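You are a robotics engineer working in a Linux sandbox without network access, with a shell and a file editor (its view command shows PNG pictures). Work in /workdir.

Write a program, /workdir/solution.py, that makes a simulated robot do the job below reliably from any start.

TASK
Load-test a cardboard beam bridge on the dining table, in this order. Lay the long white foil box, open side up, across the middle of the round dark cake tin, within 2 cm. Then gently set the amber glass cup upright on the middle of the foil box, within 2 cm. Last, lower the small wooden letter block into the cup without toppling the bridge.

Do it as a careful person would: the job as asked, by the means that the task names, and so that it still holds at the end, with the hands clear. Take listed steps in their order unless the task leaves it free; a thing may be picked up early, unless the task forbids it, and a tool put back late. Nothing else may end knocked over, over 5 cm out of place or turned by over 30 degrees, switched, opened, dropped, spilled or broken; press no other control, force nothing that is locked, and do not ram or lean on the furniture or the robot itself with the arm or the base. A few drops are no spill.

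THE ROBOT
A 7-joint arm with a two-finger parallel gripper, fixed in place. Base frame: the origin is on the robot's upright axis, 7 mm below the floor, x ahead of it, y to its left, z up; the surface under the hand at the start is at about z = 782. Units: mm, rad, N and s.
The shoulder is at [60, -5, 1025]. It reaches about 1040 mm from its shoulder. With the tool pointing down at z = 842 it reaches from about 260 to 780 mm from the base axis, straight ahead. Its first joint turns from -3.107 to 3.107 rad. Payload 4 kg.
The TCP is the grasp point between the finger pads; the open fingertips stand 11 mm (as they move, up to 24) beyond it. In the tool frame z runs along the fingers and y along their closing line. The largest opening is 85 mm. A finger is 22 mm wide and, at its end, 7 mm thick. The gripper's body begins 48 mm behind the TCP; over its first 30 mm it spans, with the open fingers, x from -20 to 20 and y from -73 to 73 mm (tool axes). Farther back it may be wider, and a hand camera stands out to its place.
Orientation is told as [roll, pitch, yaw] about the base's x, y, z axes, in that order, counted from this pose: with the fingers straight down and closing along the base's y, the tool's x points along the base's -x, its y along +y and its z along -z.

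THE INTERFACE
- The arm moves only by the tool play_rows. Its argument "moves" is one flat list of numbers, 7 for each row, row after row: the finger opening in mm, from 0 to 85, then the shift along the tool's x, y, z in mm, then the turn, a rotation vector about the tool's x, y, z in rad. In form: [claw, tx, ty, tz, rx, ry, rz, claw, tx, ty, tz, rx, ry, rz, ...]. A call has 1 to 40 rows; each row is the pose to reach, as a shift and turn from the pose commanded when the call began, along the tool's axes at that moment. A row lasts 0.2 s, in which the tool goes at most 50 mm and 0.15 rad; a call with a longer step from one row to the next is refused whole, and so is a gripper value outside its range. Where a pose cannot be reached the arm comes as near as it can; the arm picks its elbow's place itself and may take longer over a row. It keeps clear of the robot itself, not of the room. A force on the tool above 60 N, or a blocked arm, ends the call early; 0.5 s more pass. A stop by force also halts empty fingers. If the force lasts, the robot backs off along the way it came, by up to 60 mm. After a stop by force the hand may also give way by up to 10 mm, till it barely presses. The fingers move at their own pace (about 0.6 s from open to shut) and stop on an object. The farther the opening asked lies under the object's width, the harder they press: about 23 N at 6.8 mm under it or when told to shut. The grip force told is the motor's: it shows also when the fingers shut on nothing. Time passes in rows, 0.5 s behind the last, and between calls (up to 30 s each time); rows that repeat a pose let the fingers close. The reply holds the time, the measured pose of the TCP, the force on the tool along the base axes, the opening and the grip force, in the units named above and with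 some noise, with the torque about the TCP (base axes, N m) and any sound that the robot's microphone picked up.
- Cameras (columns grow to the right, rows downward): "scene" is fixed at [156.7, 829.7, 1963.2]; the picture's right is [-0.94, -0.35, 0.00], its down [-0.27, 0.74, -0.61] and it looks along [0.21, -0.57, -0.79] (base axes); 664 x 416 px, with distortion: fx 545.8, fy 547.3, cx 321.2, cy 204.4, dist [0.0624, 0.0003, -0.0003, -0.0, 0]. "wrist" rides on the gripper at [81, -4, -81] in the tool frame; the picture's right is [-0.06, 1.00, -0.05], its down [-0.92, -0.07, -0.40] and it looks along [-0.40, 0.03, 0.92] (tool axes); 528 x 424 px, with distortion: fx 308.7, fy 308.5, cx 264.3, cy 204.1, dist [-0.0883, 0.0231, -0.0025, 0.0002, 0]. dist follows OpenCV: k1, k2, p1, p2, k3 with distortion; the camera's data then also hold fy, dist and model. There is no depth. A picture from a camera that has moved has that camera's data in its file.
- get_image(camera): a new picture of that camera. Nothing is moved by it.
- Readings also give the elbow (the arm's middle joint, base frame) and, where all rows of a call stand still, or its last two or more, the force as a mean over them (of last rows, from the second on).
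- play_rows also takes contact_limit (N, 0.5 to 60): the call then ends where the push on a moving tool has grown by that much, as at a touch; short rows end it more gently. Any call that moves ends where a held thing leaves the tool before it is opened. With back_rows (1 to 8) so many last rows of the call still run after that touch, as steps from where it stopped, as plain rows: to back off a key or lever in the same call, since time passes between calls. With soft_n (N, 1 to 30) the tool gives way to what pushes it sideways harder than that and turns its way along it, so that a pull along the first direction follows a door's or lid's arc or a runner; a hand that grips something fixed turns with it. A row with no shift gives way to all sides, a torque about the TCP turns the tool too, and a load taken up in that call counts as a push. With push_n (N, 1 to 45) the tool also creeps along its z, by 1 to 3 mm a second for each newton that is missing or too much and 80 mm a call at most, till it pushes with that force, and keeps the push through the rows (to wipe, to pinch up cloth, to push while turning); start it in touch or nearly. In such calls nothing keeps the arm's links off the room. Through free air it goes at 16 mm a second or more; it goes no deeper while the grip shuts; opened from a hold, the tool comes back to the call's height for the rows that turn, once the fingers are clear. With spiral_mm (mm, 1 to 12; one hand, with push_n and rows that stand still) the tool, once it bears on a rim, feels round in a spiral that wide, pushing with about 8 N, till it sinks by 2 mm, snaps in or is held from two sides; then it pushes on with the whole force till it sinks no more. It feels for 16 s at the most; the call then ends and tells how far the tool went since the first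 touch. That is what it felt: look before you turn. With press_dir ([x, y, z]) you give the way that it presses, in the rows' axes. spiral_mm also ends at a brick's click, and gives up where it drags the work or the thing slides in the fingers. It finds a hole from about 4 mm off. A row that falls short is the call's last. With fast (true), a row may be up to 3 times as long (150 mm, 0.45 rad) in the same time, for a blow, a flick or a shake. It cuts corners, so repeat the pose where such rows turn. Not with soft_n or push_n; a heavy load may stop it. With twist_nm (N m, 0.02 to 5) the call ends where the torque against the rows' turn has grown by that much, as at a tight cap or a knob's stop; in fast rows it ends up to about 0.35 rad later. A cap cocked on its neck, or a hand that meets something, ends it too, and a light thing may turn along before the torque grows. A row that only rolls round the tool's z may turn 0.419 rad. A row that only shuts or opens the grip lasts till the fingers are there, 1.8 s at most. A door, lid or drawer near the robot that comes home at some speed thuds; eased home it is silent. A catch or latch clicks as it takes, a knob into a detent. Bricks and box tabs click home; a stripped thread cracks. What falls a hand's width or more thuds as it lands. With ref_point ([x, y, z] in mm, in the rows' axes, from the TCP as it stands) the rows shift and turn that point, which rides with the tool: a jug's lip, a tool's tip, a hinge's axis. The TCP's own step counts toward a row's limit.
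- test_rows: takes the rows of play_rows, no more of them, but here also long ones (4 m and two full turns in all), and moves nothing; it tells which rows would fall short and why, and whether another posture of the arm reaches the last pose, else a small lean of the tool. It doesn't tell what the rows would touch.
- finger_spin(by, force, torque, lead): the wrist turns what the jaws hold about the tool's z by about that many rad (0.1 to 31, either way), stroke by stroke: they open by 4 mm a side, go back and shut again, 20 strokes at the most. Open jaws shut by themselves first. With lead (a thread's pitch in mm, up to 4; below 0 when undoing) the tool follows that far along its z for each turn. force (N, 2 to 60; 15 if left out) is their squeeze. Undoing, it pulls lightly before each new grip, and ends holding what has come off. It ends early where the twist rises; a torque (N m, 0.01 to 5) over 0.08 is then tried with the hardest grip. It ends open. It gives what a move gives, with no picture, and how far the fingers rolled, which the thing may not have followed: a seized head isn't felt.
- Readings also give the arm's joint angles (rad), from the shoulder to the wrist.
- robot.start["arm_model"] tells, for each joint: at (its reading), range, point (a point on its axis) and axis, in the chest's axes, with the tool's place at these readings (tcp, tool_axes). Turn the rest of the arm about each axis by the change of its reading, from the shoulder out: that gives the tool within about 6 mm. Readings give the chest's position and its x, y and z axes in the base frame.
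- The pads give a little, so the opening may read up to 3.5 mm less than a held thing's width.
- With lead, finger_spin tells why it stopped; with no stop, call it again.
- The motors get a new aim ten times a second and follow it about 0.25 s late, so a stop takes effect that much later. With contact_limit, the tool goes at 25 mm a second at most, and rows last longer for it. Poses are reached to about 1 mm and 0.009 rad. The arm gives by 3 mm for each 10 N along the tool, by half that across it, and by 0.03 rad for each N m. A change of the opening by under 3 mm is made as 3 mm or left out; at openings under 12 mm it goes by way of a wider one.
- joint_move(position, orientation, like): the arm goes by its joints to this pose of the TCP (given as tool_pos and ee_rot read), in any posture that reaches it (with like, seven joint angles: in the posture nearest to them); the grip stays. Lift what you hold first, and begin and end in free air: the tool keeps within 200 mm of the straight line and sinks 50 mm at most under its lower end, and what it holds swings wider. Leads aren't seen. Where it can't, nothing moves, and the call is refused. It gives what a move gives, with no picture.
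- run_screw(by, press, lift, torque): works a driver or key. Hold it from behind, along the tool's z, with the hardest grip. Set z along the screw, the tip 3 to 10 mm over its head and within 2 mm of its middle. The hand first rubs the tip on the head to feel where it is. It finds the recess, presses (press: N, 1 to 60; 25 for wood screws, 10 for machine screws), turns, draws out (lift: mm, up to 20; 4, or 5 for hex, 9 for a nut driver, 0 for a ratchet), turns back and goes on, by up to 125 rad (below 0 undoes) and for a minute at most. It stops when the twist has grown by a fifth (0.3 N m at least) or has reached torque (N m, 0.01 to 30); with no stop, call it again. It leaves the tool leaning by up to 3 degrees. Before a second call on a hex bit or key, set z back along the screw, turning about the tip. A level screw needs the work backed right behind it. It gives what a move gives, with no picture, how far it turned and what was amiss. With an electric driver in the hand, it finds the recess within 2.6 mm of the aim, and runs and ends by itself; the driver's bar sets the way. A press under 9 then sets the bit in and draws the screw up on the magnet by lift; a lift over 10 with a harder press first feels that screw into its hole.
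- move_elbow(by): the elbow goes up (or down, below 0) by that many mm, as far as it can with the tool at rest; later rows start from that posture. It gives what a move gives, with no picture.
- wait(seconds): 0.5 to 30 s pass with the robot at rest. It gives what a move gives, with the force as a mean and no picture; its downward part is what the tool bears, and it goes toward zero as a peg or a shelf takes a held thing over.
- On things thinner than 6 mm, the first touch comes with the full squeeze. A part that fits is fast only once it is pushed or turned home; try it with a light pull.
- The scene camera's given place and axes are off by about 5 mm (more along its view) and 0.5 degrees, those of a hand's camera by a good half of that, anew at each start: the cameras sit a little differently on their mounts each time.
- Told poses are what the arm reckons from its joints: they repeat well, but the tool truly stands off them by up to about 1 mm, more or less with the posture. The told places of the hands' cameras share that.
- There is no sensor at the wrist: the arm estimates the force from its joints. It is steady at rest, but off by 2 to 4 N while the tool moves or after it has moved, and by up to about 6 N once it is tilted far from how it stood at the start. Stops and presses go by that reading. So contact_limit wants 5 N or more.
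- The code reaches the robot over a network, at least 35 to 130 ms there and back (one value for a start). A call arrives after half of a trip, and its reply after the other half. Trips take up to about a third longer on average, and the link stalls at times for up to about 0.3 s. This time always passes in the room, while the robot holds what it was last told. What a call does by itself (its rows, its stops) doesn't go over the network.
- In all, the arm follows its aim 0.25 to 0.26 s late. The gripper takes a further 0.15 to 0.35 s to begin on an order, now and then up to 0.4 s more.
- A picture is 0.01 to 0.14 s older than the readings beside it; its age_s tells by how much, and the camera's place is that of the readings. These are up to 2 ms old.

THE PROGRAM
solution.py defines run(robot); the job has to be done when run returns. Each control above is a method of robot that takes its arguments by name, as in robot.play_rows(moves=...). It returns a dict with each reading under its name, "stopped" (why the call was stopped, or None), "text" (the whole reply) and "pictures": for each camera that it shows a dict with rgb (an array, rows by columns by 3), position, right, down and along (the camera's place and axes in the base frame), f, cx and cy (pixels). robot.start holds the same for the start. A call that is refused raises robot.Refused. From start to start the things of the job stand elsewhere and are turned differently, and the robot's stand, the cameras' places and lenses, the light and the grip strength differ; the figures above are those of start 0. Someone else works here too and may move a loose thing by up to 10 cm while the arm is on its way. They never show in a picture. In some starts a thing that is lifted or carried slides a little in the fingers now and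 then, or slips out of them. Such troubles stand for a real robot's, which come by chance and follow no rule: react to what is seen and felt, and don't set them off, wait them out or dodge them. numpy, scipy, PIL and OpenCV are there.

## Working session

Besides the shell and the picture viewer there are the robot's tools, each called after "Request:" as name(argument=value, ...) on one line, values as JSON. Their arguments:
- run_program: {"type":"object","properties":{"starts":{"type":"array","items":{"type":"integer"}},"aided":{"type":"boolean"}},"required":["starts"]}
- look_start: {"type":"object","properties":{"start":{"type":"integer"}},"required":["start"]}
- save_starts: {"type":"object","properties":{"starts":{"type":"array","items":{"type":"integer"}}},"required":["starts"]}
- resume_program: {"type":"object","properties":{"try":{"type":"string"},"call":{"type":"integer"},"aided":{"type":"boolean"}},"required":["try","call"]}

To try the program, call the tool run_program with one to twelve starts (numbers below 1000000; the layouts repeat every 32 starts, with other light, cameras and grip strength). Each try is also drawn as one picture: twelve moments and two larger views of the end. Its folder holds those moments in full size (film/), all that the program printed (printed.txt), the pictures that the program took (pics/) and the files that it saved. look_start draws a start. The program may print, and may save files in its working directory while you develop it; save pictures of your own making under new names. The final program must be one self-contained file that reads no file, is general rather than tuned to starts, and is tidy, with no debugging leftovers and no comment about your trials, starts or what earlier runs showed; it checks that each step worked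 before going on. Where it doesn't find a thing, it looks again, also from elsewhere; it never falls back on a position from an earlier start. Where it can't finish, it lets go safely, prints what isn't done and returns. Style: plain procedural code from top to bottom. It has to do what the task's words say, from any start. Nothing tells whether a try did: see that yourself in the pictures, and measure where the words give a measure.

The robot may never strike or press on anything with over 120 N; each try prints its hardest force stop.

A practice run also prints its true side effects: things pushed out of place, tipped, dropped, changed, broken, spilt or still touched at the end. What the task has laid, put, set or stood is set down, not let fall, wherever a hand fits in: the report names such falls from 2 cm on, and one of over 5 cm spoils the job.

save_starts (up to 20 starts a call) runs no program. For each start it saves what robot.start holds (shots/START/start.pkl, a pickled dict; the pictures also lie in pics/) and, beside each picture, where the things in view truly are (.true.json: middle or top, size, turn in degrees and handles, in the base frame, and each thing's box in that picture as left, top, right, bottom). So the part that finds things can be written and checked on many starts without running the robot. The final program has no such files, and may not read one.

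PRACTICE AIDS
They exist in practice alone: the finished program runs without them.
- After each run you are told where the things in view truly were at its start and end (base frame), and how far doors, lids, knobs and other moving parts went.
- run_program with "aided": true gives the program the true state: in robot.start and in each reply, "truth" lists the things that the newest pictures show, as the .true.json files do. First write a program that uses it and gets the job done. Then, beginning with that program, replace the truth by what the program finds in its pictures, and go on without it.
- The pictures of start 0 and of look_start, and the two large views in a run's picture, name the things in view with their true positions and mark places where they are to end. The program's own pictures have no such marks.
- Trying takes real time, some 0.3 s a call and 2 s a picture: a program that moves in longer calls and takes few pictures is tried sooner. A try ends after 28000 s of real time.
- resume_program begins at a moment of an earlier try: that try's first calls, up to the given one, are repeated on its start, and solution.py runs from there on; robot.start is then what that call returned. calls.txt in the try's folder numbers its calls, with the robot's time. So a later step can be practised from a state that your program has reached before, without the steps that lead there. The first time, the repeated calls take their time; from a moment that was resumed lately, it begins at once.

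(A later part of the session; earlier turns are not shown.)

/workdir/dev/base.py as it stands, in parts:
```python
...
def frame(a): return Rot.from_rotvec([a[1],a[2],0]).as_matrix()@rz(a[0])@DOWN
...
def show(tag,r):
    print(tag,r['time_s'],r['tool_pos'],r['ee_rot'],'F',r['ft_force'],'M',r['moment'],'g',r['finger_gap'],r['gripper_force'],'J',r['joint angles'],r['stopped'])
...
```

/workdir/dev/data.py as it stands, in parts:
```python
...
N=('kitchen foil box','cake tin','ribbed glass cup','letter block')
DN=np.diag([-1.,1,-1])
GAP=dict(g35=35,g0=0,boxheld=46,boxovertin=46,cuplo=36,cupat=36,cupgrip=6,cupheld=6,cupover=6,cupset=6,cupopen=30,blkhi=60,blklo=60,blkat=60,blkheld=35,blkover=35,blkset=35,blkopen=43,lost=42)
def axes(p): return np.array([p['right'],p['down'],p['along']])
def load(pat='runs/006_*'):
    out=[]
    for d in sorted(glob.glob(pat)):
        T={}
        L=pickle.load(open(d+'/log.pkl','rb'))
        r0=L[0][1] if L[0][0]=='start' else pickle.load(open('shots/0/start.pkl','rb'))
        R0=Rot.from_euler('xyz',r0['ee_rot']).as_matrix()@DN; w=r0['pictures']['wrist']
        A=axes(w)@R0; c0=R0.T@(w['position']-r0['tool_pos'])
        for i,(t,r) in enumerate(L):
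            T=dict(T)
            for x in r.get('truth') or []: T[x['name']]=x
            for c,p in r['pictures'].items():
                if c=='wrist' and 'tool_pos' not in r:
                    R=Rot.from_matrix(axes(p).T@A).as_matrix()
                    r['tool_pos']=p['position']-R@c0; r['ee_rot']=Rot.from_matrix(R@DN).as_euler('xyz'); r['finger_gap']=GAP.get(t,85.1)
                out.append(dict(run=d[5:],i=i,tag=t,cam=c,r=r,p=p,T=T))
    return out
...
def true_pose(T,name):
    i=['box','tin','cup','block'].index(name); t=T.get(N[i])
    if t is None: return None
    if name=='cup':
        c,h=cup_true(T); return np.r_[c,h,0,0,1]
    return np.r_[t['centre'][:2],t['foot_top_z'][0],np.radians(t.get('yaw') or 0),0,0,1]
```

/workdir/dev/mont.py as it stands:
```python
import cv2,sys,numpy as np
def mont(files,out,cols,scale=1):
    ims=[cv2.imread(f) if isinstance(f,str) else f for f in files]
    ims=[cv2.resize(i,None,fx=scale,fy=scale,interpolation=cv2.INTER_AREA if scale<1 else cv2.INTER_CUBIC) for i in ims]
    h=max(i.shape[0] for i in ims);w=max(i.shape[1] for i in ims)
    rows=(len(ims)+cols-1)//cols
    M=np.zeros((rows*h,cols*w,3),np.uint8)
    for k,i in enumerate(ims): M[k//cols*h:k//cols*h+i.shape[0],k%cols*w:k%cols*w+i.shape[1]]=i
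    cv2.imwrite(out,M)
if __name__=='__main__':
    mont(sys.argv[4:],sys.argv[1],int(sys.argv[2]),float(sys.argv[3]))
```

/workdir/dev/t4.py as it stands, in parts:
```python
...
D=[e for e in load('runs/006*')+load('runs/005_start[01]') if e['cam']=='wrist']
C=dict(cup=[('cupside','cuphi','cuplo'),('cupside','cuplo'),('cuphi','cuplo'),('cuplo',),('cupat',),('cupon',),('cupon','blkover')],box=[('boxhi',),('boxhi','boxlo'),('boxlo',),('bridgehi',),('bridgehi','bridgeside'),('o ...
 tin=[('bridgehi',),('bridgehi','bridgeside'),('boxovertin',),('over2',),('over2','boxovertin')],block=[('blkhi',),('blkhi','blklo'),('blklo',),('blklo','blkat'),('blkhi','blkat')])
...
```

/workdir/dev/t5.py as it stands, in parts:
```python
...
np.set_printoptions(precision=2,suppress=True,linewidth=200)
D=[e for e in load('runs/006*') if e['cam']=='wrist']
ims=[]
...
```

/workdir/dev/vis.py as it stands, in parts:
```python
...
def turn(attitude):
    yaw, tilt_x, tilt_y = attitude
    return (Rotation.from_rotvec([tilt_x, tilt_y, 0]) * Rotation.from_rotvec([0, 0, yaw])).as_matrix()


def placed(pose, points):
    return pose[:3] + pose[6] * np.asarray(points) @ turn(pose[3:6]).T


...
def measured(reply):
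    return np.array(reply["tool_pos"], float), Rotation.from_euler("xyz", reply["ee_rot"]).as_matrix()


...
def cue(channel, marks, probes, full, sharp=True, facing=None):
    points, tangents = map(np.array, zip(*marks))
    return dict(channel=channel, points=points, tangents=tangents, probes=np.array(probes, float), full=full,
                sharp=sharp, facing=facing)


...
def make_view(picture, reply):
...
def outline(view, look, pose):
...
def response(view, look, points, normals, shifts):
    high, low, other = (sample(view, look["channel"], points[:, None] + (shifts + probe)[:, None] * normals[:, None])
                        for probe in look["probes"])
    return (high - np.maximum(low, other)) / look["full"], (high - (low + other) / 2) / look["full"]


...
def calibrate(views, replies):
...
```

View /tmp/a.png

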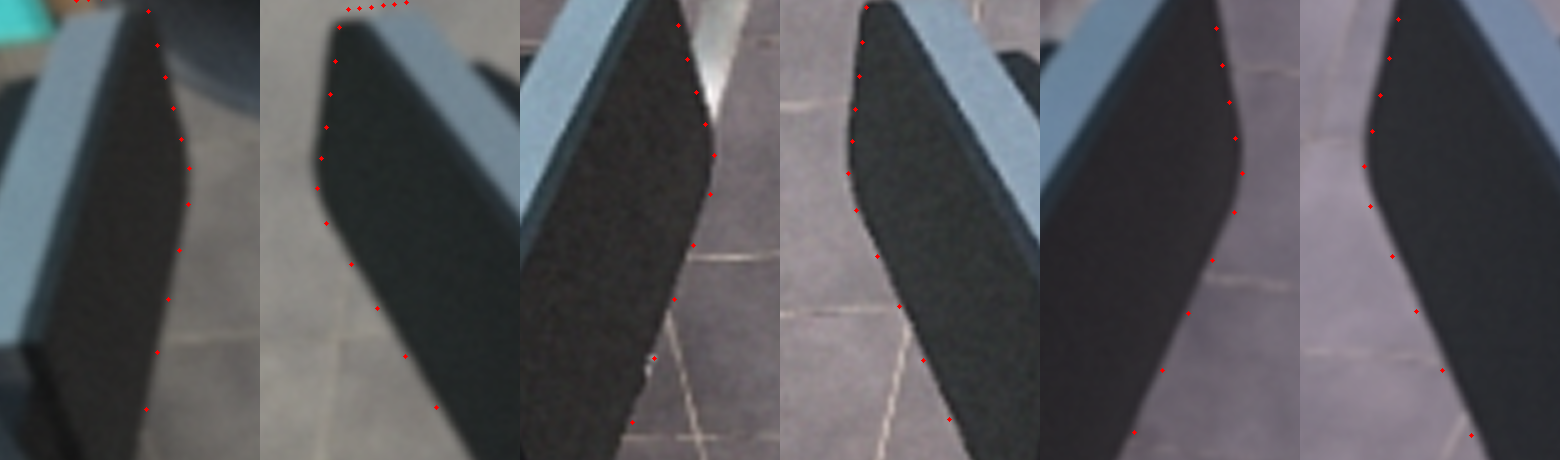

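```bash
cd /workdir && cat > dev/t6.py <<'EOF'
import sys,time; sys.path.insert(0,'dev')
from data import *; import vis; from vis import *
np.set_printoptions(precision=2,suppress=True,linewidth=200)
D=[e for e in load('runs/006*') if e['cam']=='wrist']
C=dict(cup=('cupside','cuphi','cuplo','cupat','cupon','blkover','boxhi'),box=('boxhi','boxlo','bridgehi'),tin=('bridgehi','boxovertin','bridgeside'),block=('blkhi','blklo','blkat','cuphi','cuplo','boxlo'))
runs=sorted({e['run'] for e in D}); O=[]; M0=[]
for n,run in enumerate(runs):
    es=[e for e in D if e['run']==run]
    hand['mount']=np.zeros(3)
    cs=[e for e in es if e['tag'] in('start','over','boxhi','cupside')][:5]
    f=calibrate([make_view(e['p'],e['r']) for e in cs],[e['r'] for e in cs])
    hand['mount']=np.median([x[0] for x in f],0); M0.append(hand['mount'])
    for e in es:
        for name in C:
            if e['tag'] not in C[name]: continue
            i=['box','tin','cup','block'].index(name)
            if N[i] not in [x['name'] for x in e['r'].get('truth',[])] or e['T'][N[i]].get('tilt',0)>1: continue
            t=true_pose(e['T'],name); v=make_view(e['p'],e['r']); L=LOOKS[name][0]
            q,s=fit([v],[L],t,[20,20,20,0.2*(name in('box','block')),0,0,0],(6,3,2) if name!='block' else (3,2,1.6))
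            if s<0.6: continue
            P,Nn=outline(v,L,q); sh=np.arange(-2,2.05,.1)
            st,ev=response(v,L,P,Nn,sh); ok=np.isfinite(ev).all(1)
            pr=gaussian_filter1d(np.nan_to_num(np.minimum(ev,2*st+.3)),6,mode='nearest'); pk=pr.argmax(1)
            ok&=(pr.max(1)>.4)&(pk>0)&(pk<len(sh)-1)
            X=(P+sh[pk,None]*Nn)[ok]; R=measured(e['r'])[1]@FINGERS_DOWN
            nn=np.cross(X-v['eye'],(L['tangents']@turn(q[3:6]).T)[ok]); nn/=np.linalg.norm(nn,axis=1)[:,None]
            O.append((n,name,t,L['points'][ok],nn@R,R,e['p']['position'],e['tag']))
names=['cup_r','cup_z','cup_dx','cup_dy','box_l','box_w','box_z','tin_r','tin_z','blk_s','blk_z']
def model(name,P,g):
    P=P.copy()
    if name=='cup': P[:,:2]*=1+g[0]/np.hypot(*LOOKS['cup'][0]['points'][0,:2]); P+=[g[2],g[3],g[1]]
    if name=='box': P*=[1+g[4]/150,1+g[5]/16.5,1]; P[:,2]+=g[6]
    if name=='tin': P[:,:2]*=1+g[7]/104; P[:,2]+=g[8]
    if name=='block': P[:,:2]*=1+g[9]/14.3; P[:,2]+=g[10]
    return P
def res(x,split=False):
    g=x[:11]; m=x[11:].reshape(-1,6); out=[]
    Q=Rotation.from_rotvec(m[:,3:]/200).as_matrix()
    for n,name,t,P,nn,R,eye,tag in O:
        X=(placed(t,model(name,P,g))-eye)@R-m[n,:3]
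        out.append(np.sum(X*(nn@Q[n].T),1)/(0.5 if name in('cup','block') else 1.5))
    return out if split else np.r_[np.concatenate(out),(m/[3,3,3,1,1,1]).ravel(),g/5]
x=least_squares(res,np.r_[np.zeros(11),np.c_[M0,np.zeros((len(runs),3))].ravel()],loss='soft_l1',max_nfev=12).x
print(dict(zip(names,x[:11].round(2))))
m=x[11:].reshape(-1,6)
for r,a,b in zip(runs,m,M0): print(r,a[:3],a[3:]/200*57.3,b-a[:3])
print('mean true',m.mean(0),'finger bias',(M0-m[:,:3]).mean(0),(M0-m[:,:3]).std(0))
R=res(x,True)
for name in C:
    for tag in C[name]:
        r=[a for a,o in zip(R,O) if o[1]==name and o[-1]==tag]
        if r: print(name,tag,len(r),np.concatenate(r).mean().round(2),np.concatenate(r).std().round(2))
pickle.dump(dict(zip(runs,m)),open('dev/mounts.pkl','wb'))
EOF
time python dev/t6.py
```

```text
{'cup_r': np.float64(1.32), 'cup_z': np.float64(0.56), 'cup_dx': np.float64(1.42), 'cup_dy': np.float64(-0.14), 'box_l': np.float64(-1.26), 'box_w': np.float64(-0.14), 'box_z': np.float64(2.94), 'tin_r': np.float64(0.5), 'tin_z': np.float64(2.1), 'blk_s': np.float64(-0.08), 'blk_z': np.float64(-0.22)}
006_start10 [ 0.63 -3.39  1.57] [-0.35  0.06 -0.07] [0.35 0.71 0.32]
006_start11 [ 0.09 -3.15  0.92] [ 0.09  0.12 -0.25] [0.4  0.68 1.05]
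006_start2 [ 2.73 -1.34 -3.8 ] [-0.27  0.02  0.03] [0.25 0.58 0.77]
006_start26 [-3.22  0.07  0.53] [-0.2  -0.26  0.36] [ 0.04 -0.06  0.23]
006_start3 [-0.03 -4.11 -2.61] [-0.07  0.08  0.39] [-0.56 -0.71  1.94]
006_start30 [-3.72 -2.92  0.08] [-0.17 -0.12 -0.45] [1.31 0.85 0.63]
006_start4 [-5.27 -3.41  0.07] [0.01 0.17 0.27] [0.55 0.05 1.1 ]
006_start5 [ 2.02 -0.86  0.55] [-0.13 -0.05 -0.19] [-0.27 -0.03  0.65]
006_start6 [ 1.63 -2.58  4.47] [-0.41 -0.24 -0.07] [-0.41  0.85 -0.26]
006_start7 [-1.49 -0.34  1.75] [-0.65 -0.35 -0.17] [ 0.62  1.53 -0.31]
006_start8 [-6.66 -1.31  4.04] [-0.   -0.23  0.11] [0.66 0.07 1.25]
006_start9 [-4.14 -0.06  1.89] [-0.18  0.03  0.21] [-0.22 -0.49  1.05]
mean true [-1.45 -1.95  0.79 -0.68 -0.23  0.05] finger bias [0.23 0.34 0.7 ] [0.51 0.61 0.62]
cup cupside 12 0.28 0.97
cup cuphi 12 -0.18 1.19
cup cuplo 12 0.19 1.15
cup cupat 12 -0.08 1.19
cup cupon 12 -0.23 1.03
cup blkover 12 -0.18 1.06
cup boxhi 13 0.05 0.86
box boxhi 13 -0.12 0.76
box boxlo 13 0.02 0.62
box bridgehi 12 0.15 1.01
tin bridgehi 12 0.11 0.69
tin boxovertin 12 -0.36 0.52
tin bridgeside 12 0.13 0.47
block blkhi 13 -0.07 1.24
block blklo 12 0.06 0.63
block blkat 12 -0.01 0.65
block cuphi 12 -0.03 1.48
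block cuplo 12 -0.04 0.94
block boxlo 6 0.05 0.95
real	0m8.190s
user	0m9.157s
sys	0m0.408s
```

```bash
cd /workdir && cat > final.py <<'EOF'
"""Load-test a beam bridge: foil box across the cake tin, glass cup on the box, letter block into the cup.

Units are mm, rad and N, in the base frame. An attitude is [yaw, tilt about x, tilt about y]. The hand's pose is
position + attitude; a thing's pose is the middle of its foot + attitude + size factor.
Things are found by matching their outlines with the wrist camera's pictures.
"""
import cv2
import numpy as np
from scipy.ndimage import gaussian_filter1d
from scipy.optimize import least_squares
from scipy.spatial.transform import Rotation

UP = np.array([0.0, 0.0, 1.0])
FINGERS_DOWN = np.diag([-1.0, 1.0, -1.0])
SHOULDER = np.array([60.0, 0.0, 1025.0])
WRIST_LENGTH, WRIST_REACH = 309.5, 720.0
HOME = np.array([420.0, 0.0, 1200.0, -1.5 * np.pi, 0.0, 0.0])
HOME_POSTURE = [0.0, 0.2, 0.0, 1.2, 0.0, 1.7, -1.57]
LOOKOUTS = [np.array([x, y, 1180.0, np.radians(yaw), 0.0, 0.0]) for x, y, yaw in
            [(500, -100, -270), (500, 50, -270), (500, 200, -270), (450, 300, -315), (450, 0, -345), (450, -200, -345)]]

STEPS = ["box", "cup", "block"]
RESTS_ON = {"box": "tin", "cup": "box", "block": "cup"}
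HEIGHT = {"tin": 75.0, "box": 48.0, "cup": 81.0, "block": 35.0}
CUP_RADIUS, CUP_FLOOR = 59.3, 5.0
CUP_MIDDLE = 8.0  # from the bowl's axis toward the handle
TOLERANCE = 10.0
ROUNDS = 12

# Per thing: camera distance, height of the last look before the grasp, and openings to approach, hold and release.
DISTANCE = {"tin": 420, "box": 360, "cup": 240, "block": 260}
HOVER = {"box": 80, "cup": 50, "block": 50}
OPENINGS = {"box": (85, 42, 70), "cup": (36, 0, 30), "block": (60, 27, 40)}

hand = {}
scene = {}


# ---------------------------------------------------------------- geometry

def heading(angle):
    return np.array([np.cos(angle), np.sin(angle), 0.0])


def azimuth(point):
    return np.arctan2(point[1] - SHOULDER[1], point[0] - SHOULDER[0])


def nearest(angle, reference, period=2 * np.pi):
    return angle + period * round((reference - angle) / period)


def lean(angle, toward):
    return angle * np.array([0.0, -np.sin(toward), np.cos(toward)])


def turn(attitude):
    yaw, tilt_x, tilt_y = attitude
    return (Rotation.from_rotvec([tilt_x, tilt_y, 0]) * Rotation.from_rotvec([0, 0, yaw])).as_matrix()


def tool_axes(pose):
    return turn(pose[3:6]) @ FINGERS_DOWN


def placed(pose, points):
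    return pose[:3] + pose[6] * np.asarray(points) @ turn(pose[3:6]).T


def at_height(pose, z):
    return np.r_[pose[:2], z, pose[3:]]


def drawn_back(pose, distance):
    return np.r_[pose[:3] - distance * tool_axes(pose)[:, 2], pose[3:]]


def top(name):
    return placed(scene[name], HEIGHT[name] * UP)


def measured_pose(reply):
    """The hand's pose in a reply; the yaw is unwrapped so that it follows the last joint."""
    position = np.array(reply["tool_pos"], float)
    axes = Rotation.from_euler("xyz", reply["ee_rot"]).as_matrix()
    swing = np.cross(UP, axes[:, 2])
    tilt = swing / np.sinc(np.arctan2(np.linalg.norm(swing), axes[2, 2]) / np.pi)
    level = Rotation.from_rotvec(-tilt).as_matrix() @ axes
    yaw = nearest(np.arctan2(level[1, 0], level[0, 0]), azimuth(position) + reply["joint angles"][6] - np.pi)
    return np.r_[position, yaw, tilt[:2]]


# ---------------------------------------------------------------- what the things look like

def circle(radius, z, count):
    angles = np.linspace(0, 2 * np.pi, count, endpoint=False)
    return [(radius * heading(a) + z * UP, heading(a + np.pi / 2)) for a in angles]


def lines(corners, count):
    corners = np.array(corners, float)
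    return [(a + (b - a) * (k + 0.5) / count, b - a) for a, b in zip(corners, corners[1:]) for k in range(count)]


def cue(channel, marks, probes, contrast, sharp=True, facing=None):
    """At each mark (point, tangent), the channel is higher at the first offset across the line than at the others."""
    points, tangents = map(np.array, zip(*marks))
    return dict(channel=channel, points=points, tangents=tangents, probes=np.array(probes, float), contrast=contrast,
                sharp=sharp, facing=facing)


def letter_frame(normal, across):
    corners = [HEIGHT["block"] / 2 * (UP + normal) + 14.2 * (a * across + b * np.cross(normal, across))
               for a, b in [(1, -1), (1, 1), (-1, 1), (-1, -1), (1, -1)]]
    return cue("red", lines(corners, 4), (0, -2.3, 2.3), 0.15, facing=normal)


BOX_OPENING = (lines([(-135, -16.5, 47), (135, -16.5, 47)], 14) + lines([(149, -12, 47), (149, 12, 47)], 4)
               + lines([(135, 16.5, 47), (-135, 16.5, 47)], 14) + lines([(-149, 12, 47), (-149, -12, 47)], 4))
CUES = {
    "tin": [cue("light", circle(104.5, 75, 48), (2.5, -2.5, -2.5), 0.3),
            cue("light", circle(104.5, 75, 24), (28, -25, -70), 0.5, sharp=False),
            cue("amber", circle(104.5, 75, 24), (22, -6, -40), 0.3, sharp=False)],
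    "box": [cue("light", BOX_OPENING, (2, -2, -2), 0.4),
            cue("vivid", BOX_OPENING[::2], (26, -8, -14), 0.25, sharp=False)],
    "cup": [cue("amber", circle(CUP_RADIUS, HEIGHT["cup"], 72), (0, -3.5, 3.5), 0.15)],
    "block": [letter_frame(UP, heading(0)), cue("red", circle(4.5, 35, 12), (0, 24, 30), 0.3, sharp=False)]
             + [letter_frame(heading(k * np.pi / 2), UP) for k in range(4)],
}
HANDLE = cue("amber", lines([(r, 0, z) for r, z in [(65, 66), (79, 66), (88, 61), (93, 50), (92, 39), (86, 29),
                                                    (77, 22), (65, 20)]], 2), (0, -7, 7), 0.35)
OPEN_FINGERS = cue("unmasked", lines([(11, -42.5, 22), (11, -42.5, -10), (-11, -42.5, -10), (-11, -49, -10)], 6)
                   + lines([(-11, 49, -10), (-11, 42.5, -10), (11, 42.5, -10), (11, 42.5, 22)], 6), (0.8, -0.8, -0.8), 0.4)
YAWS = {"tin": [0.0], "box": np.radians(np.arange(0, 180, 1.5)), "cup": [0.0], "block": np.radians(np.arange(0, 90, 10))}
# Per thing: least score of the coarse search, and least share of the outline that the fine fit has to confirm.
EVIDENCE = {"tin": (0.8, 0.3), "box": (0.8, 0.5), "cup": (0.25, 0.5), "block": (0.6, 0.5)}


# ---------------------------------------------------------------- seeing

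def project(view, points):
    seen = (points - view["eye"]) @ view["axes"].T
    depth = np.maximum(seen[..., 2], 1.0)
    x, y = np.clip(seen[..., 0] / depth, -1.5, 1.5), np.clip(seen[..., 1] / depth, -1.5, 1.5)
    k1, k2, p1, p2, k3 = view["dist"]
    r2 = np.minimum(x * x + y * y, 2.0)
    radial = 1 + r2 * (k1 + r2 * (k2 + r2 * k3))
    column = view["f"] * (x * radial + 2 * p1 * x * y + p2 * (r2 + 2 * x * x)) + view["cx"]
    row = view["fy"] * (y * radial + 2 * p2 * x * y + p1 * (r2 + 2 * y * y)) + view["cy"]
    return np.stack([column, row], -1).astype(np.float32)


def sample(view, channel, points):
    return cv2.remap(view[channel], project(view, points), None, cv2.INTER_LINEAR, borderValue=np.nan)


def make_view(picture, reply):
    """A picture's camera data and its logarithmic colour channels, with NaN where the fingers hide the scene."""
    pose = measured_pose(reply)
    view = dict(picture, hand=pose, eye=picture["position"] + tool_axes(pose) @ hand["mount_error"],
                axes=np.array([picture["right"], picture["down"], picture["along"]]))
    red, green, blue = cv2.split(np.log(cv2.GaussianBlur(picture["rgb"].astype(np.float32), (0, 0), 0.7) + 20))
    gap = reply["finger_gap"]
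    tip = np.interp(gap, [0, 35, 50, 70, 85], [24, 22.5, 20.3, 15.8, 11])
    pad = [(12, -1, 1), (12, 12, 1), (12, -1, -40), (12, 16, -40)]
    linkage = [(20, 2, -40), (20, 20, -34), (15, 38, -38), (20, 2, -70), (15, 55, -70)]
    hidden = np.zeros_like(red)
    for part in (pad, linkage):
        for side in (-1, 1):
            corners = np.array([(face * x, side * (gap / 2 + y), tip + z) for x, y, z in part for face in (-1, 1)])
            hull = cv2.convexHull(project(view, pose[:3] + corners @ tool_axes(pose).T))
            cv2.fillConvexPoly(hidden, hull.astype(np.int32), np.nan)
    view["unmasked"] = (red + green + blue) / 3
    view["light"] = view["unmasked"] + hidden
    view["amber"] = 0.6 * red + 0.4 * green - blue + hidden
    view["red"] = np.maximum(red - 1.6 * green + 0.6 * blue, -0.2) + hidden
    view["vivid"] = np.maximum(red - blue, green - red) + hidden
    return view


def outline(view, look, pose):
    """A cue's points and their directions across the line as the camera sees it; None on an averted face."""
    points, axes = placed(pose, look["points"]), turn(pose[3:6])
    rays = points - view["eye"]
    if look["facing"] is not None and -rays[0] @ axes @ look["facing"] < 0.4 * np.linalg.norm(rays[0]):
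        return None
    across = np.cross(rays, look["tangents"] @ axes.T)
    return points, across / np.linalg.norm(across, axis=1, keepdims=True)


def response(view, look, points, across, shifts):
    """How well the picture bears out a cue, for each of its points (rows) shifted across the line (columns)."""
    high, low, other = (sample(view, look["channel"], points[:, None] + (shifts + probe)[:, None] * across[:, None])
                        / look["contrast"] for probe in look["probes"])
    return np.minimum(high - (low + other) / 2, 2 * (high - np.maximum(low, other)) + 0.3)


def level_grid(middle, span, pitch):
    steps = pitch * np.arange(-int(span / pitch), int(span / pitch) + 1)
    return middle + np.stack(np.broadcast_arrays(steps[:, None], steps[None, :], 0), -1)


def sweep(view, name, guess, span):
    """Coarse search on the level of the guess: the best score and its pose."""
    looks, pitch = CUES[name], 1.5 if name == "block" else 2.5
    middle = guess[:3] + HEIGHT[name] * UP
    margin = int((np.abs(looks[0]["points"]).max() + 50) / pitch)
    grid = level_grid(middle, span + margin * pitch, pitch)
    size = len(grid) - 2 * margin
    maps = {channel: sample(view, channel, grid) for channel in {look["channel"] for look in looks}}
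    results = []
    for yaw in YAWS[name]:
        pose = np.r_[guess[:3], yaw, 0, 0, guess[6]]
        score = np.zeros((size, size), np.float32)
        for look in looks:
            seen = outline(view, look, pose)
            if seen is None:
                continue
            rays = seen[0][:, None] + look["probes"][:, None] * seen[1][:, None] - view["eye"]
            spots = view["eye"] + rays * (middle[2] - view["eye"][2]) / rays[..., 2:] - middle
            for cells in np.clip(np.round(spots[..., :2] / pitch).astype(int) + margin, 0, 2 * margin):
                high, low, other = (maps[look["channel"]][i:i + size, j:j + size] for i, j in cells)
                score += np.minimum(np.fmax(high - np.maximum(low, other), 0) / look["contrast"], 1) / len(spots)
        i, j = np.unravel_index(score.argmax(), score.shape)
        results.append((score[i, j], np.r_[grid[i + margin, j + margin, :2], pose[2:]]))
    return max(results, key=lambda result: result[0])


def fit(views, looks, guess, freedom, reaches=(6, 3, 2)):
    """Fine fit of a pose, each entry free by about `freedom`: the pose and the share of its outline that shows."""
    def misfit(change):
        shifts = np.sum((placed(guess + change[:7] * freedom, model) - edges) * directions, 1) + levers @ change[7:]
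        return np.r_[weights * shifts / 0.6, change]

    pose, change = guess, np.zeros(10)
    for reach in reaches:
        shifts = np.arange(-reach, reach + 0.1, 0.2)
        marks, shares = [], []
        for view in views:
            shares.append(0.0)
            for look in looks:
                seen = outline(view, look, pose) if look["sharp"] else None
                if seen is None:
                    continue
                points, across = seen
                # The last three unknowns let the camera sit turned a little on its mount.
                lever = 0.004 * np.cross(points - view["hand"][:3], across) @ tool_axes(view["hand"])
                turned = lever @ change[7:]
                profile = response(view, look, points + turned[:, None] * across, across, shifts)
                visible = np.isfinite(profile).all(1)
                profile = gaussian_filter1d(np.nan_to_num(profile), 3, mode="nearest")
                peak = shifts[profile.argmax(1)]
                weight = np.clip(profile.max(1), 0, 1) * visible * (np.abs(peak) < reach - 0.1)
                marks.append((look["points"], points + (turned + peak)[:, None] * across, across, lever, weight))
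                confirmed = np.sum((weight > 0.4) & (np.abs(peak) < 1.3))
                shares[-1] = max(shares[-1], confirmed / max(visible.sum(), 0.3 * len(points)))
        if not marks:
            return guess, 0.0
        model, edges, directions, levers, weights = map(np.concatenate, zip(*marks))
        change = least_squares(misfit, change, loss="soft_l1").x
        pose = guess + change[:7] * freedom
    return pose, min(shares)


def refit(views, name, guess, size=0.0, tilt=0.0):
    """The thing's exact pose, or None if it doesn't show at about the guess."""
    freedom = [20, 20, 6, 0.2 * (len(YAWS[name]) > 1), tilt, tilt, size]
    pose, share = fit(views, CUES[name], guess, freedom, (4, 2, 1.6) if name == "block" else (7, 4, 2.4, 2))
    return pose if share >= EVIDENCE[name][1] else None


def handle_yaw(view, cup):
    yaws = np.radians(np.arange(0, 360, 2))
    scores = [np.clip(np.nan_to_num(response(view, HANDLE, *outline(view, HANDLE, np.r_[cup[:3], yaw, cup[4:]]),
                                             np.zeros(1))), 0, 1.5).mean() for yaw in yaws]
    return yaws[gaussian_filter1d(scores, 1.5, mode="wrap").argmax()]


def spot(view, name, guess, span):
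    """Search a view around the guess and note the thing's pose in the scene; tells whether it was found."""
    score, pose = sweep(view, name, guess, span)
    pose = refit([view], name, pose, size=0.01) if score >= EVIDENCE[name][0] else None
    if pose is None:
        return False
    if name == "cup":
        pose[3] = handle_yaw(view, pose)
    scene[name] = pose
    return True


def mount_error(views):
    """How far the camera sits off its told place, in tool axes, going by where the open fingers show."""
    view = dict(views[0], unmasked=np.mean([view["unmasked"] for view in views], 0))
    pose, _ = fit([view], [OPEN_FINGERS], np.r_[view["hand"], 1], [4, 4, 4, 0, 0, 0, 0], (8, 4, 2, 1.6))
    return (view["hand"][:3] - pose[:3]) @ tool_axes(view["hand"])


def table_height(views):
    """The level on which neighbouring views agree best."""
    levels, agreement = np.arange(660.0, 900.0, 2.0), []
    for z in levels:
        grid = level_grid(np.array([620.0, 100.0, z]), 300, 4)
        slopes = [np.tanh(np.diff(sample(view, "amber", grid), axis=1) / 0.03) for view in views]
        agreement.append(sum(np.nansum(a * b) for a, b in zip(slopes, slopes[1:])))
    return levels[np.argmax(agreement)]
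EOF
cat >> dev/data.py <<'EOF'
def cup_true(T):
    t=T[N[2]];h=np.radians(t['yaw'])
    return np.array([t['centre'][0]-18.6*np.cos(h),t['centre'][1]-18.6*np.sin(h),t['centre'][2]-41.2]),h
def runs_of(F,pat='runs/006*'):
    D=[e for e in load(pat) if e['cam']=='wrist']
    for run in sorted({e['run'] for e in D}):
        es=[e for e in D if e['run']==run]
        for e in es: e['r'].setdefault('joint angles',[0]*7)
        F.hand['mount_error']=np.zeros(3)
        cs=[e for e in es if e['tag'] in('start','over')][:3]
        F.hand['mount_error']=F.mount_error([F.make_view(e['p'],e['r']) for e in cs])
        by={}
        for e in es:
            e['v']=F.make_view(e['p'],e['r'])
            if e['tag']=='over' and 'over' in by: by.setdefault('over2',e)
            else: by[e['tag']]=e
        yield run,es,by
        for e in es: del e['v']
EOF
cat > dev/t7.py <<'EOF'
import sys,time; sys.path[:0]=['dev','.']
from data import *; import final as F; from final import *
np.set_printoptions(precision=2,suppress=True,linewidth=200)
MM=pickle.load(open('dev/mounts.pkl','rb'))
C=dict(cup=[('cuphi',),('cuphi','cuplo'),('cuplo',),('cupat',),('cupon',),('blkover',)],box=[('boxhi',),('boxlo',),('boxat',),('bridgehi',),('bridgeside',),('cupover',),('cupon',),('boxhi','boxlo')],
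 tin=[('bridgehi',),('bridgeside',),('boxovertin',),('over2',)],block=[('over',),('blkhi',),('blkhi','blklo'),('blklo',),('blkat',)])
E={}; ME=[]
for run,es,by in runs_of(F):
    ME.append(hand['mount_error']-MM[run][:3])
    hs=[np.degrees(nearest(handle_yaw(by[t]['v'],true_pose(by[t]['T'],'cup'))-true_pose(by[t]['T'],'cup')[3],0)) for t in ('over','cupside','cuphi','cuplo','cupon','blkover')]
    print(run,'table',table_height([by['over']['v'],by['over2']['v']])-true_pose(by['over2']['T'],'tin')[2],np.array(hs))
    for name in C:
        for tags in C[name]:
            if not all(t in by for t in tags): continue
            ts=[true_pose(by[t]['T'],name) for t in tags]
            if np.linalg.norm(ts[0][:3]-ts[-1][:3])>2: continue
            vs=[by[t]['v'] for t in tags]
            for sc in (0,0.01,0.02) if len(tags)>1 else (0,):
                q,s=fit(vs,CUES[name],ts[0]+[1,-1,2,0,0,0,0],[20,20,6,0.2*(name in('box','block')),0,0,sc],(7,4,2.4,2) if name!='block' else (4,2,1.6))
                q[2]+=(q[6]-1)*HEIGHT[name]
                E.setdefault((name,tags,sc),[]).append(np.r_[(q-ts[0])[[0,1,2,3,6]]*[1,1,1,57.3,100],s])
print('mount',np.mean(ME,0),np.std(ME,0))
for k in E: print(k,len(E[k]),np.mean(E[k],0),np.std(E[k],0),np.min(np.array(E[k])[:,-1]).round(2))
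EOF
python dev/t7.py
```

```text
006_start10 table 4.0 [129.  -1.   1.  29.   1.   1.]
006_start11 table 4.0 [-1. -1. -1. -1.  0.  0.]
006_start2 table 4.0 [ 1.  1.  1. -1.  1.  1.]
006_start26 table 4.0 [ 3. -1. -1. -1.  0.  0.]
006_start3 table 5.0 [3. 1. 1. 1. 3. 1.]
006_start30 table 5.0 [ 1. -1. -1. -1.  0.  0.]
006_start4 table 3.0 [ 2.  0.  0. 28.  2.  2.]
006_start5 table 6.0 [ 1.  1.  1. 17.  2.  2.]
006_start6 table 5.0 [ 2.  0.  0. 18.  1.  1.]
006_start7 table 2.0 [ 3. -1. -1. -3.  3.  1.]
006_start8 table 2.0 [ 2.  0. -2. -2. -1.  1.]
006_start9 table 5.0 [ 3.  1.  1. 19.  3.  1.]
mount [0.2  0.33 0.18] [0.43 0.61 0.57]
('cup', ('cuphi',), 0) 12 [-0.7  -0.18  0.2   0.    0.    0.99] [0.84 0.68 0.67 0.   0.   0.01] 0.97
('cup', ('cuphi', 'cuplo'), 0) 12 [-0.69  0.06 -0.13  0.    0.    0.96] [0.74 0.58 0.55 0.   0.   0.03] 0.93
('cup', ('cuphi', 'cuplo'), 0.01) 12 [-0.38 -0.32 -0.55  0.    0.36  0.96] [0.77 0.6  0.63 0.   0.26 0.02] 0.93
('cup', ('cuphi', 'cuplo'), 0.02) 12 [-0.37 -0.32 -0.56  0.    0.37  0.96] [0.77 0.6  0.62 0.   0.27 0.02] 0.93
('cup', ('cuplo',), 0) 12 [-0.57 -0.02 -0.08  0.    0.    0.97] [0.73 0.56 0.65 0.   0.   0.03] 0.93
('cup', ('cupat',), 0) 12 [-0.57  0.37  0.84  0.    0.    0.93] [0.55 0.41 0.59 0.   0.   0.04] 0.87
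('cup', ('cupon',), 0) 12 [ 0.78 -0.48  0.26  0.    0.    0.91] [0.58 0.87 0.41 0.   0.   0.06] 0.82
('cup', ('blkover',), 0) 12 [ 0.54 -0.43  0.15  0.    0.    0.84] [0.6  0.77 0.36 0.   0.   0.03] 0.75
('box', ('boxhi',), 0) 12 [ 1.64 -0.27  2.66  0.06  0.    1.  ] [1.14 1.34 0.89 0.38 0.   0.  ] 1.0
('box', ('boxlo',), 0) 12 [0.38 0.66 1.34 0.03 0.   0.96] [0.79 2.86 1.02 0.39 0.   0.05] 0.88
('box', ('boxat',), 0) 12 [ 0.9  -1.03  2.13 -0.04  0.    0.83] [0.87 0.21 2.3  0.46 0.   0.11] 0.62
('box', ('bridgehi',), 0) 12 [-0.45  1.46  1.44  0.08  0.    0.98] [1.76 0.9  2.07 0.17 0.   0.02] 0.92
('box', ('bridgeside',), 0) 12 [-0.63  0.01  1.15  0.11  0.    0.77] [1.96 0.91 1.01 0.23 0.   0.09] 0.64
('box', ('cupover',), 0) 12 [-2.21 -0.3  -1.6   0.03  0.    0.55] [2.56 0.87 5.24 0.37 0.   0.08] 0.39
('box', ('cupon',), 0) 12 [-0.09  0.16  1.53  0.13  0.    0.69] [1.79 1.02 0.6  0.14 0.   0.06] 0.58
('box', ('boxhi', 'boxlo'), 0) 12 [ 0.43 -0.39  2.26  0.08  0.    0.93] [0.89 1.35 0.52 0.38 0.   0.06] 0.87
('box', ('boxhi', 'boxlo'), 0.01) 12 [0.47 0.25 1.61 0.08 0.33 0.93] [0.82 1.15 0.69 0.38 0.33 0.06] 0.83
('box', ('boxhi', 'boxlo'), 0.02) 12 [0.48 0.45 1.33 0.09 0.45 0.94] [0.8  1.14 0.8  0.38 0.42 0.06] 0.83
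('tin', ('bridgehi',), 0) 12 [ 0.06  0.6  -0.88  0.    0.    0.8 ] [0.86 1.2  1.12 0.   0.   0.03] 0.73
('tin', ('bridgeside',), 0) 12 [ 1.1   0.03 -0.7   0.    0.    0.71] [1.25 1.12 0.64 0.   0.   0.06] 0.6
('tin', ('boxovertin',), 0) 12 [0.64 0.68 0.62 0.   0.   0.74] [0.78 0.71 0.62 0.   0.   0.06] 0.63
('tin', ('over2',), 0) 12 [-0.06  8.84 -3.3   0.    0.    0.71] [2.4  2.3  4.29 0.   0.   0.07] 0.55
('block', ('over',), 0) 12 [ 1.02 -1.52  2.34 -0.02  0.    0.02] [1.65 1.46 0.56 0.6  0.   0.05] 0.0
('block', ('blkhi',), 0) 12 [ 0.81 -1.03  0.61 -0.22  0.    0.91] [1.05 1.2  0.98 0.32 0.   0.26] 0.06
('block', ('blkhi', 'blklo'), 0) 12 [-0.15 -0.57 -0.17 -0.17  0.    0.9 ] [0.54 0.48 0.59 0.35 0.   0.26] 0.06
('block', ('blkhi', 'blklo'), 0.01) 12 [-0.15 -0.67  0.01 -0.18 -0.14  0.9 ] [0.56 0.52 0.65 0.35 0.16 0.26] 0.06
('block', ('blkhi', 'blklo'), 0.02) 12 [-0.15 -0.78  0.21 -0.17 -0.31  0.9 ] [0.59 0.63 0.78 0.33 0.32 0.26] 0.06
('block', ('blklo',), 0) 12 [ 0.02 -0.55 -0.28 -0.09  0.    1.  ] [0.52 0.52 0.65 0.35 0.   0.  ] 1.0
('block', ('blkat',), 0) 12 [-0.1  -0.71 -0.1  -0.05  0.    1.  ] [0.58 0.4  0.31 0.34 0.   0.  ] 1.0
```

```bash
cd /workdir && cat > dev/t8.py <<'EOF'
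import sys,time; sys.path[:0]=['dev','.']
from data import *; import final as F; from final import *
np.set_printoptions(precision=2,suppress=True,linewidth=200)
rng=np.random.default_rng(0)
C=dict(cup=('over','cuphi','cuplo','cupat','cupon','blkover'),box=('over','boxhi','boxlo','boxat','bridgehi','cupover','cupon'),tin=('over2','bridgehi','bridgeside','boxovertin','cupon'),block=('over','over2','blkhi','blklo','blkat','cuphi'))
def sh(v,name,q):
    return fit([v],CUES[name],q,[20,20,6,0.2*(name in('box','block')),0,0,0.01],(7,4,2.4,2) if name!='block' else (4,2,1.6))
P={};Ng={};W={}
for run,es,by in runs_of(F):
    for name in C:
        for tag in C[name]:
            e=by[tag]; t=true_pose(e['T'],name); v=e['v']
            g=t+np.r_[rng.uniform(-70,70,2),rng.uniform(-4,4),0,0,0,0]; span=300 if 'over'==tag[:4] else 160
            s,q=sweep(v,name,g,span); q,h=sh(v,name,q)
            P.setdefault((name,tag),[]).append((s,h,np.linalg.norm(q[:2]-t[:2])))
            v2=dict(v); pts=CUES[name][0]['points']*[1.15,1.15,1]*(1.3 if name=='block' else 1); pts=np.r_[pts,pts*[1,1,0]]
            m=np.zeros_like(v['red']); cv2.fillConvexPoly(m,cv2.convexHull(project(v,placed(t,pts))).astype(np.int32),np.nan)
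            for c in ('light','amber','red','vivid'): v2[c]=v[c]+m
            s,q=sweep(v2,name,g,span); q,h=sh(v2,name,q); Ng.setdefault((name,tag),[]).append((s,h))
            for k in range(4):
                g=t+np.r_[heading(rng.uniform(0,7))[:2]*rng.uniform(15,100),0,rng.uniform(-.1,.1),0,0,0]
                q,h=sh(v,name,g)
                if np.linalg.norm(q[:2]-t[:2])>6: W.setdefault((name,tag),[]).append(h)
for k in P:
    p=np.array(P[k]); n=np.array(Ng[k])
    print(k,'pos score',np.sort(p[:,0])[:2],'share',np.sort(p[:,1])[:2],'err',np.sort(p[:,2])[-2:],'| neg',np.sort(n[:,0])[-2:],np.sort(n[:,1])[-2:],'| wrong',np.sort(W[k])[-3:])
EOF
time python dev/t8.py
```

```text
('cup', 'over') pos score [0.39 0.46] share [0.89 0.92] err [2.75 3.58] | neg [0.09 0.09] [0.12 0.13] | wrong [0.16 0.2  0.21]
('cup', 'cuphi') pos score [0.65 0.78] share [0.96 0.97] err [1.93 1.96] | neg [0.08 0.09] [0.19 0.2 ] | wrong [0.17 0.18 0.24]
('cup', 'cuplo') pos score [0.4  0.47] share [0.93 0.95] err [1.67 1.76] | neg [0.09 0.1 ] [0.17 0.25] | wrong [0.29 0.32 0.42]
('cup', 'cupat') pos score [0.27 0.31] share [0.89 0.9 ] err [1.44 1.98] | neg [0.07 0.09] [0.32 0.32] | wrong [0.4  0.42 0.5 ]
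('cup', 'cupon') pos score [0.64 0.66] share [0.82 0.83] err [2.15 2.35] | neg [0.11 0.11] [0.24 0.26] | wrong [0.18 0.18 0.22]
('cup', 'blkover') pos score [0.47 0.49] share [0.77 0.82] err [1.73 1.81] | neg [0.1  0.11] [0.35 0.42] | wrong [0.3  0.31 0.32]
('box', 'over') pos score [1.49 1.54] share [0.69 0.89] err [4.36 5.08] | neg [0.92 0.97] [0.52 0.61] | wrong [0.66 0.67 0.67]
('box', 'boxhi') pos score [1.57 1.74] share [1. 1.] err [3.01 4.35] | neg [0.83 0.95] [0.69 0.74] | wrong [0.72 0.78 0.83]
('box', 'boxlo') pos score [1.29 1.3 ] share [0.61 0.78] err [28.33 43.61] | neg [0.7  0.74] [0.94 1.  ] | wrong [0.72 0.81 0.9 ]
('box', 'boxat') pos score [0.41 0.41] share [0.62 0.67] err [60.34 68.66] | neg [0.25 0.27] [0.28 0.56] | wrong [1. 1. 1.]
('box', 'bridgehi') pos score [0.98 1.01] share [0.89 0.94] err [3.31 3.97] | neg [0.8  0.91] [0.19 0.67] | wrong [0.81 0.81 0.85]
('box', 'cupover') pos score [0.8  0.84] share [0.13 0.19] err [101.91 103.51] | neg [0.8 0.8] [0.29 0.3 ] | wrong [0.33 0.39 0.44]
('box', 'cupon') pos score [0.89 0.91] share [0.11 0.19] err [111.63 112.55] | neg [0.92 0.93] [0.25 0.35] | wrong [0.42 0.47 0.47]
('tin', 'over2') pos score [1.58 1.66] share [0.25 0.62] err [11.77 11.83] | neg [0.87 0.89] [0.22 0.25] | wrong [0.17 0.19 0.27]
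('tin', 'bridgehi') pos score [1.73 1.75] share [0.71 0.71] err [1.67 3.52] | neg [0.61 0.71] [0.19 0.25] | wrong [0.23 0.27 0.33]
('tin', 'bridgeside') pos score [1.58 1.65] share [0.5  0.52] err [6.04 6.31] | neg [0.53 0.53] [0.31 0.37] | wrong [0.27 0.27 0.31]
('tin', 'boxovertin') pos score [0.75 0.88] share [0.16 0.67] err [ 2.57 20.38] | neg [0.18 0.19] [0.28 0.33] | wrong [0.29 0.29 0.33]
('tin', 'cupon') pos score [1.11 1.16] share [0.56 0.65] err [2.25 4.  ] | neg [0.47 0.49] [0.19 0.26] | wrong [0.23 0.24 0.29]
('block', 'over') pos score [0.6  0.61] share [0. 0.] err [4.52 6.45] | neg [0.6  0.72] [0. 0.] | wrong [0.06 0.12 0.12]
('block', 'over2') pos score [0.38 0.55] share [0. 0.] err [ 19.53 171.57] | neg [0.57 0.61] [0. 0.] | wrong [0.19 0.19 0.31]
('block', 'blkhi') pos score [1.15 1.26] share [0.06 0.94] err [2.38 4.2 ] | neg [0.6  0.64] [0. 0.] | wrong [0.25 0.38 0.38]
('block', 'blklo') pos score [1.46 1.64] share [1. 1.] err [1.14 1.68] | neg [0.53 0.53] [0.   0.06] | wrong [0.31 0.44 0.5 ]
('block', 'blkat') pos score [1.22 1.34] share [1. 1.] err [1.42 1.75] | neg [0.47 0.5 ] [0. 0.] | wrong [0.29 0.5  0.57]
('block', 'cuphi') pos score [1.39 1.4 ] share [1. 1.] err [2.97 3.04] | neg [0.61 0.68] [0.   0.06] | wrong [0.31 0.31 0.38]
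real	1m25.375s
user	1m24.208s
sys	0m0.985s
```

```bash
cd /workdir && sed -i 's/circle(4.5, 35, 12), (0, 24, 30), 0.3/circle(4.5, 35, 12), (0, 24, -33), 0.2/' final.py && cat > dev/t9.py <<'EOF'
import sys,time; sys.path[:0]=['dev','.']
from data import *; import final as F; from final import *
np.set_printoptions(precision=2,suppress=True,linewidth=200)
rng=np.random.default_rng(0)
P={};Ng={}
for run,es,by in runs_of(F):
    out=run
    c0=true_pose(by['cupat']['T'],'cup'); h0=by['cupat']['v']['hand']
    for tag in ('cupheld','cupover','cupset'):
        e=by[tag]; v=e['v']; h=v['hand']; R=tool_axes(h)@tool_axes(h0).T
        g=np.r_[h[:3]+R@(c0[:3]-h0[:3]),c0[3]+h[3]-h0[3],0,0,1]
        q,s=fit([v],CUES['cup'],g,[20,20,20,0,.2,.2,0],(12,7,4,2.4,2))
        t=e['T'][N[2]]; q[3]=np.radians(t['yaw'])
        out+=f" | {placed(q,[18.6,0,41.2])-t['centre']} tilt {np.degrees(q[4:6])} {t['tilt']} s {s:.2f} d {np.linalg.norm((q-g)[:3]):.0f}" if tag!='cupheld' else ''
    print(out)
    name='block'
    for tag in ('over','over2','boxhi','blkhi','cuphi'):
        e=by[tag]; t=true_pose(e['T'],name); v=e['v']
        g=t+np.r_[rng.uniform(-70,70,2),rng.uniform(-4,4),0,0,0,0]; span=400 if 'over'==tag[:4] else 160
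        s,q=sweep(v,name,g,span); P.setdefault((name,tag),[]).append((s,np.linalg.norm(q[:2]-t[:2])))
        v2=dict(v); pts=CUES[name][0]['points']*[1.15,1.15,1]*1.3; pts=np.r_[pts,pts*[1,1,0]]
        m=np.zeros_like(v['red']); cv2.fillConvexPoly(m,cv2.convexHull(project(v,placed(t,pts))).astype(np.int32),np.nan)
        v2['red']=v['red']+m
        Ng.setdefault((name,tag),[]).append(sweep(v2,name,g,span)[0])
for k in P:
    p=np.array(P[k]); print(k,np.sort(p[:,0])[:4],np.sort(p[:,1])[-3:],np.sort(Ng[k])[-4:])
H=[]
for k in range(32):
    T={}
    for f in glob.glob(f'shots/{k}/pics/*.true.json'):
        j=json.load(open(f)); j=j if isinstance(j,list) else j.get('things',j)
        for x in j: T[x['name']]=x
    if all(n in T for n in N):
        t=true_pose(T,'tin'); c=true_pose(T,'cup'); b=true_pose(T,'block')
        H.append((np.hypot(t[0]-60,t[1]),np.degrees(azimuth(t)),np.degrees(c[3]-azimuth(c)),np.linalg.norm((b-t)[:2])))
print(len(H),np.min(H,0),np.max(H,0))
EOF
time python dev/t9.py
```

```text
006_start10 | [ 0.38  4.46 -2.29] tilt [ 5.19 -2.97] 5 s 0.79 d 13 | [ 2.37  4.73 -2.35] tilt [ 5.77 -4.39] 5 s 0.83 d 16
006_start11 | [ 1.86  3.6  -2.7 ] tilt [ 3.68 -2.47] 3 s 0.94 d 9 | [ 2.16  3.69 -2.37] tilt [ 3.89 -2.6 ] 3 s 0.94 d 9
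006_start2 | [ 0.29  0.78 -0.68] tilt [ 2.68 -2.5 ] 2 s 1.00 d 7 | [ 0.84  2.04 -1.  ] tilt [ 2.97 -2.85] 3 s 1.00 d 8
006_start26 | [ 2.68  1.82 -1.38] tilt [ 2.73 -4.34] 3 s 1.00 d 10 | [ 3.81  2.48 -2.09] tilt [ 3.12 -4.76] 3 s 1.00 d 12
006_start3 | [ 2.    3.91 -2.33] tilt [ 3.63 -4.25] 3 s 0.95 d 10 | [ 2.63  4.08 -2.98] tilt [ 4.36 -4.43] 4 s 0.93 d 11
006_start30 | [ 1.07 -0.39 -0.3 ] tilt [ 4.32 -4.36] 6 s 1.00 d 10 | [ 1.93 -0.35 -0.93] tilt [ 4.75 -4.91] 6 s 1.00 d 11
006_start4 | [ 12.58   9.79 -12.2 ] tilt [  3.83 -13.38] 5 s 0.65 d 32 | [18.79  5.45 -4.67] tilt [  2.18 -19.88] 5 s 0.69 d 37
006_start5 | [ 3.    4.35 -1.73] tilt [ 4.55 -4.44] 5 s 1.00 d 13 | [ 2.85  4.81 -3.24] tilt [ 5.39 -4.63] 5 s 1.00 d 15
006_start6 | [ 1.73  1.03 -0.4 ] tilt [ 2.45 -3.36] 3 s 1.00 d 8 | [ 2.08  1.38 -0.75] tilt [ 2.81 -3.4 ] 3 s 1.00 d 9
006_start7 | [ 3.59  6.44 -4.01] tilt [ 4.5  -4.18] 3 s 0.69 d 11 | [ 9.11  9.61 -4.5 ] tilt [ 6.95 -8.15] 3 s 0.74 d 20
006_start8 | [ 1.2   0.07 -1.46] tilt [ 1.59 -4.04] 4 s 0.88 d 8 | [ 1.42 -0.41 -1.27] tilt [ 1.45 -5.28] 4 s 0.88 d 10
006_start9 | [ 1.57  4.03 -6.51] tilt [ 2.48 -1.9 ] 3 s 0.51 d 11 | [ 2.22  5.38 -7.28] tilt [ 2.76 -2.14] 3 s 0.60 d 12
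('block', 'over') [0.82 0.83 1.01 1.03] [ 5.7   5.87 27.29] [0.81 0.82 0.85 0.88]
('block', 'over2') [0.41 0.54 0.58 0.88] [ 23.95  75.74 282.1 ] [0.47 0.49 0.53 0.58]
('block', 'boxhi') [0.58 0.84 0.95 1.  ] [ 4.21  4.74 34.79] [0.44 0.48 0.52 0.63]
('block', 'blkhi') [1.22 1.34 1.34 1.35] [3.01 3.17 3.23] [0.44 0.46 0.5  0.54]
('block', 'cuphi') [1.43 1.44 1.56 1.59] [3.16 3.58 4.91] [0.47 0.47 0.5  0.53]
32 [ 566.89   19.77 -106.    224.02] [671.74  45.9  -94.75 324.9 ]
real	0m12.703s
user	0m11.892s
sys	0m0.854s
```

```bash
cd /workdir && cat > dev/t10.py <<'EOF'
import sys,time; sys.path[:0]=['dev','.']
from data import *; import final as F; from final import *
from mont import mont
ims=[];ims2=[]
for run,es,by in runs_of(F,'runs/006_start[479]'):
    c0=true_pose(by['cupat']['T'],'cup'); h0=by['cupat']['v']['hand']
    e=by['cupover']; v=e['v']; h=v['hand']; R=tool_axes(h)@tool_axes(h0).T
    g=np.r_[h[:3]+R@(c0[:3]-h0[:3]),c0[3]+h[3]-h0[3],0,0,1]
    q,s=fit([v],CUES['cup'],g,[20,20,20,0,.2,.2,0],(12,7,4,2.4,2))
    a=np.ascontiguousarray(v['rgb'][...,::-1]); b=cv2.cvtColor(np.clip(np.nan_to_num(v['amber'],nan=-1)*150+40,0,255).astype(np.uint8),cv2.COLOR_GRAY2BGR)
    for p,col in ((g,(255,0,0)),(q,(0,0,255))):
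        for u in project(v,placed(p,np.r_[CUES['cup'][0]['points'],[m[0] for m in circle(31.5,3,24)]])): cv2.circle(b,tuple(int(x) for x in u),2,col,-1)
    ims.append(a); ims2.append(b)
mont(ims+ims2,'/tmp/a.png',3,0.95)
EOF
python dev/t10.py
```

```text
(no output)
```

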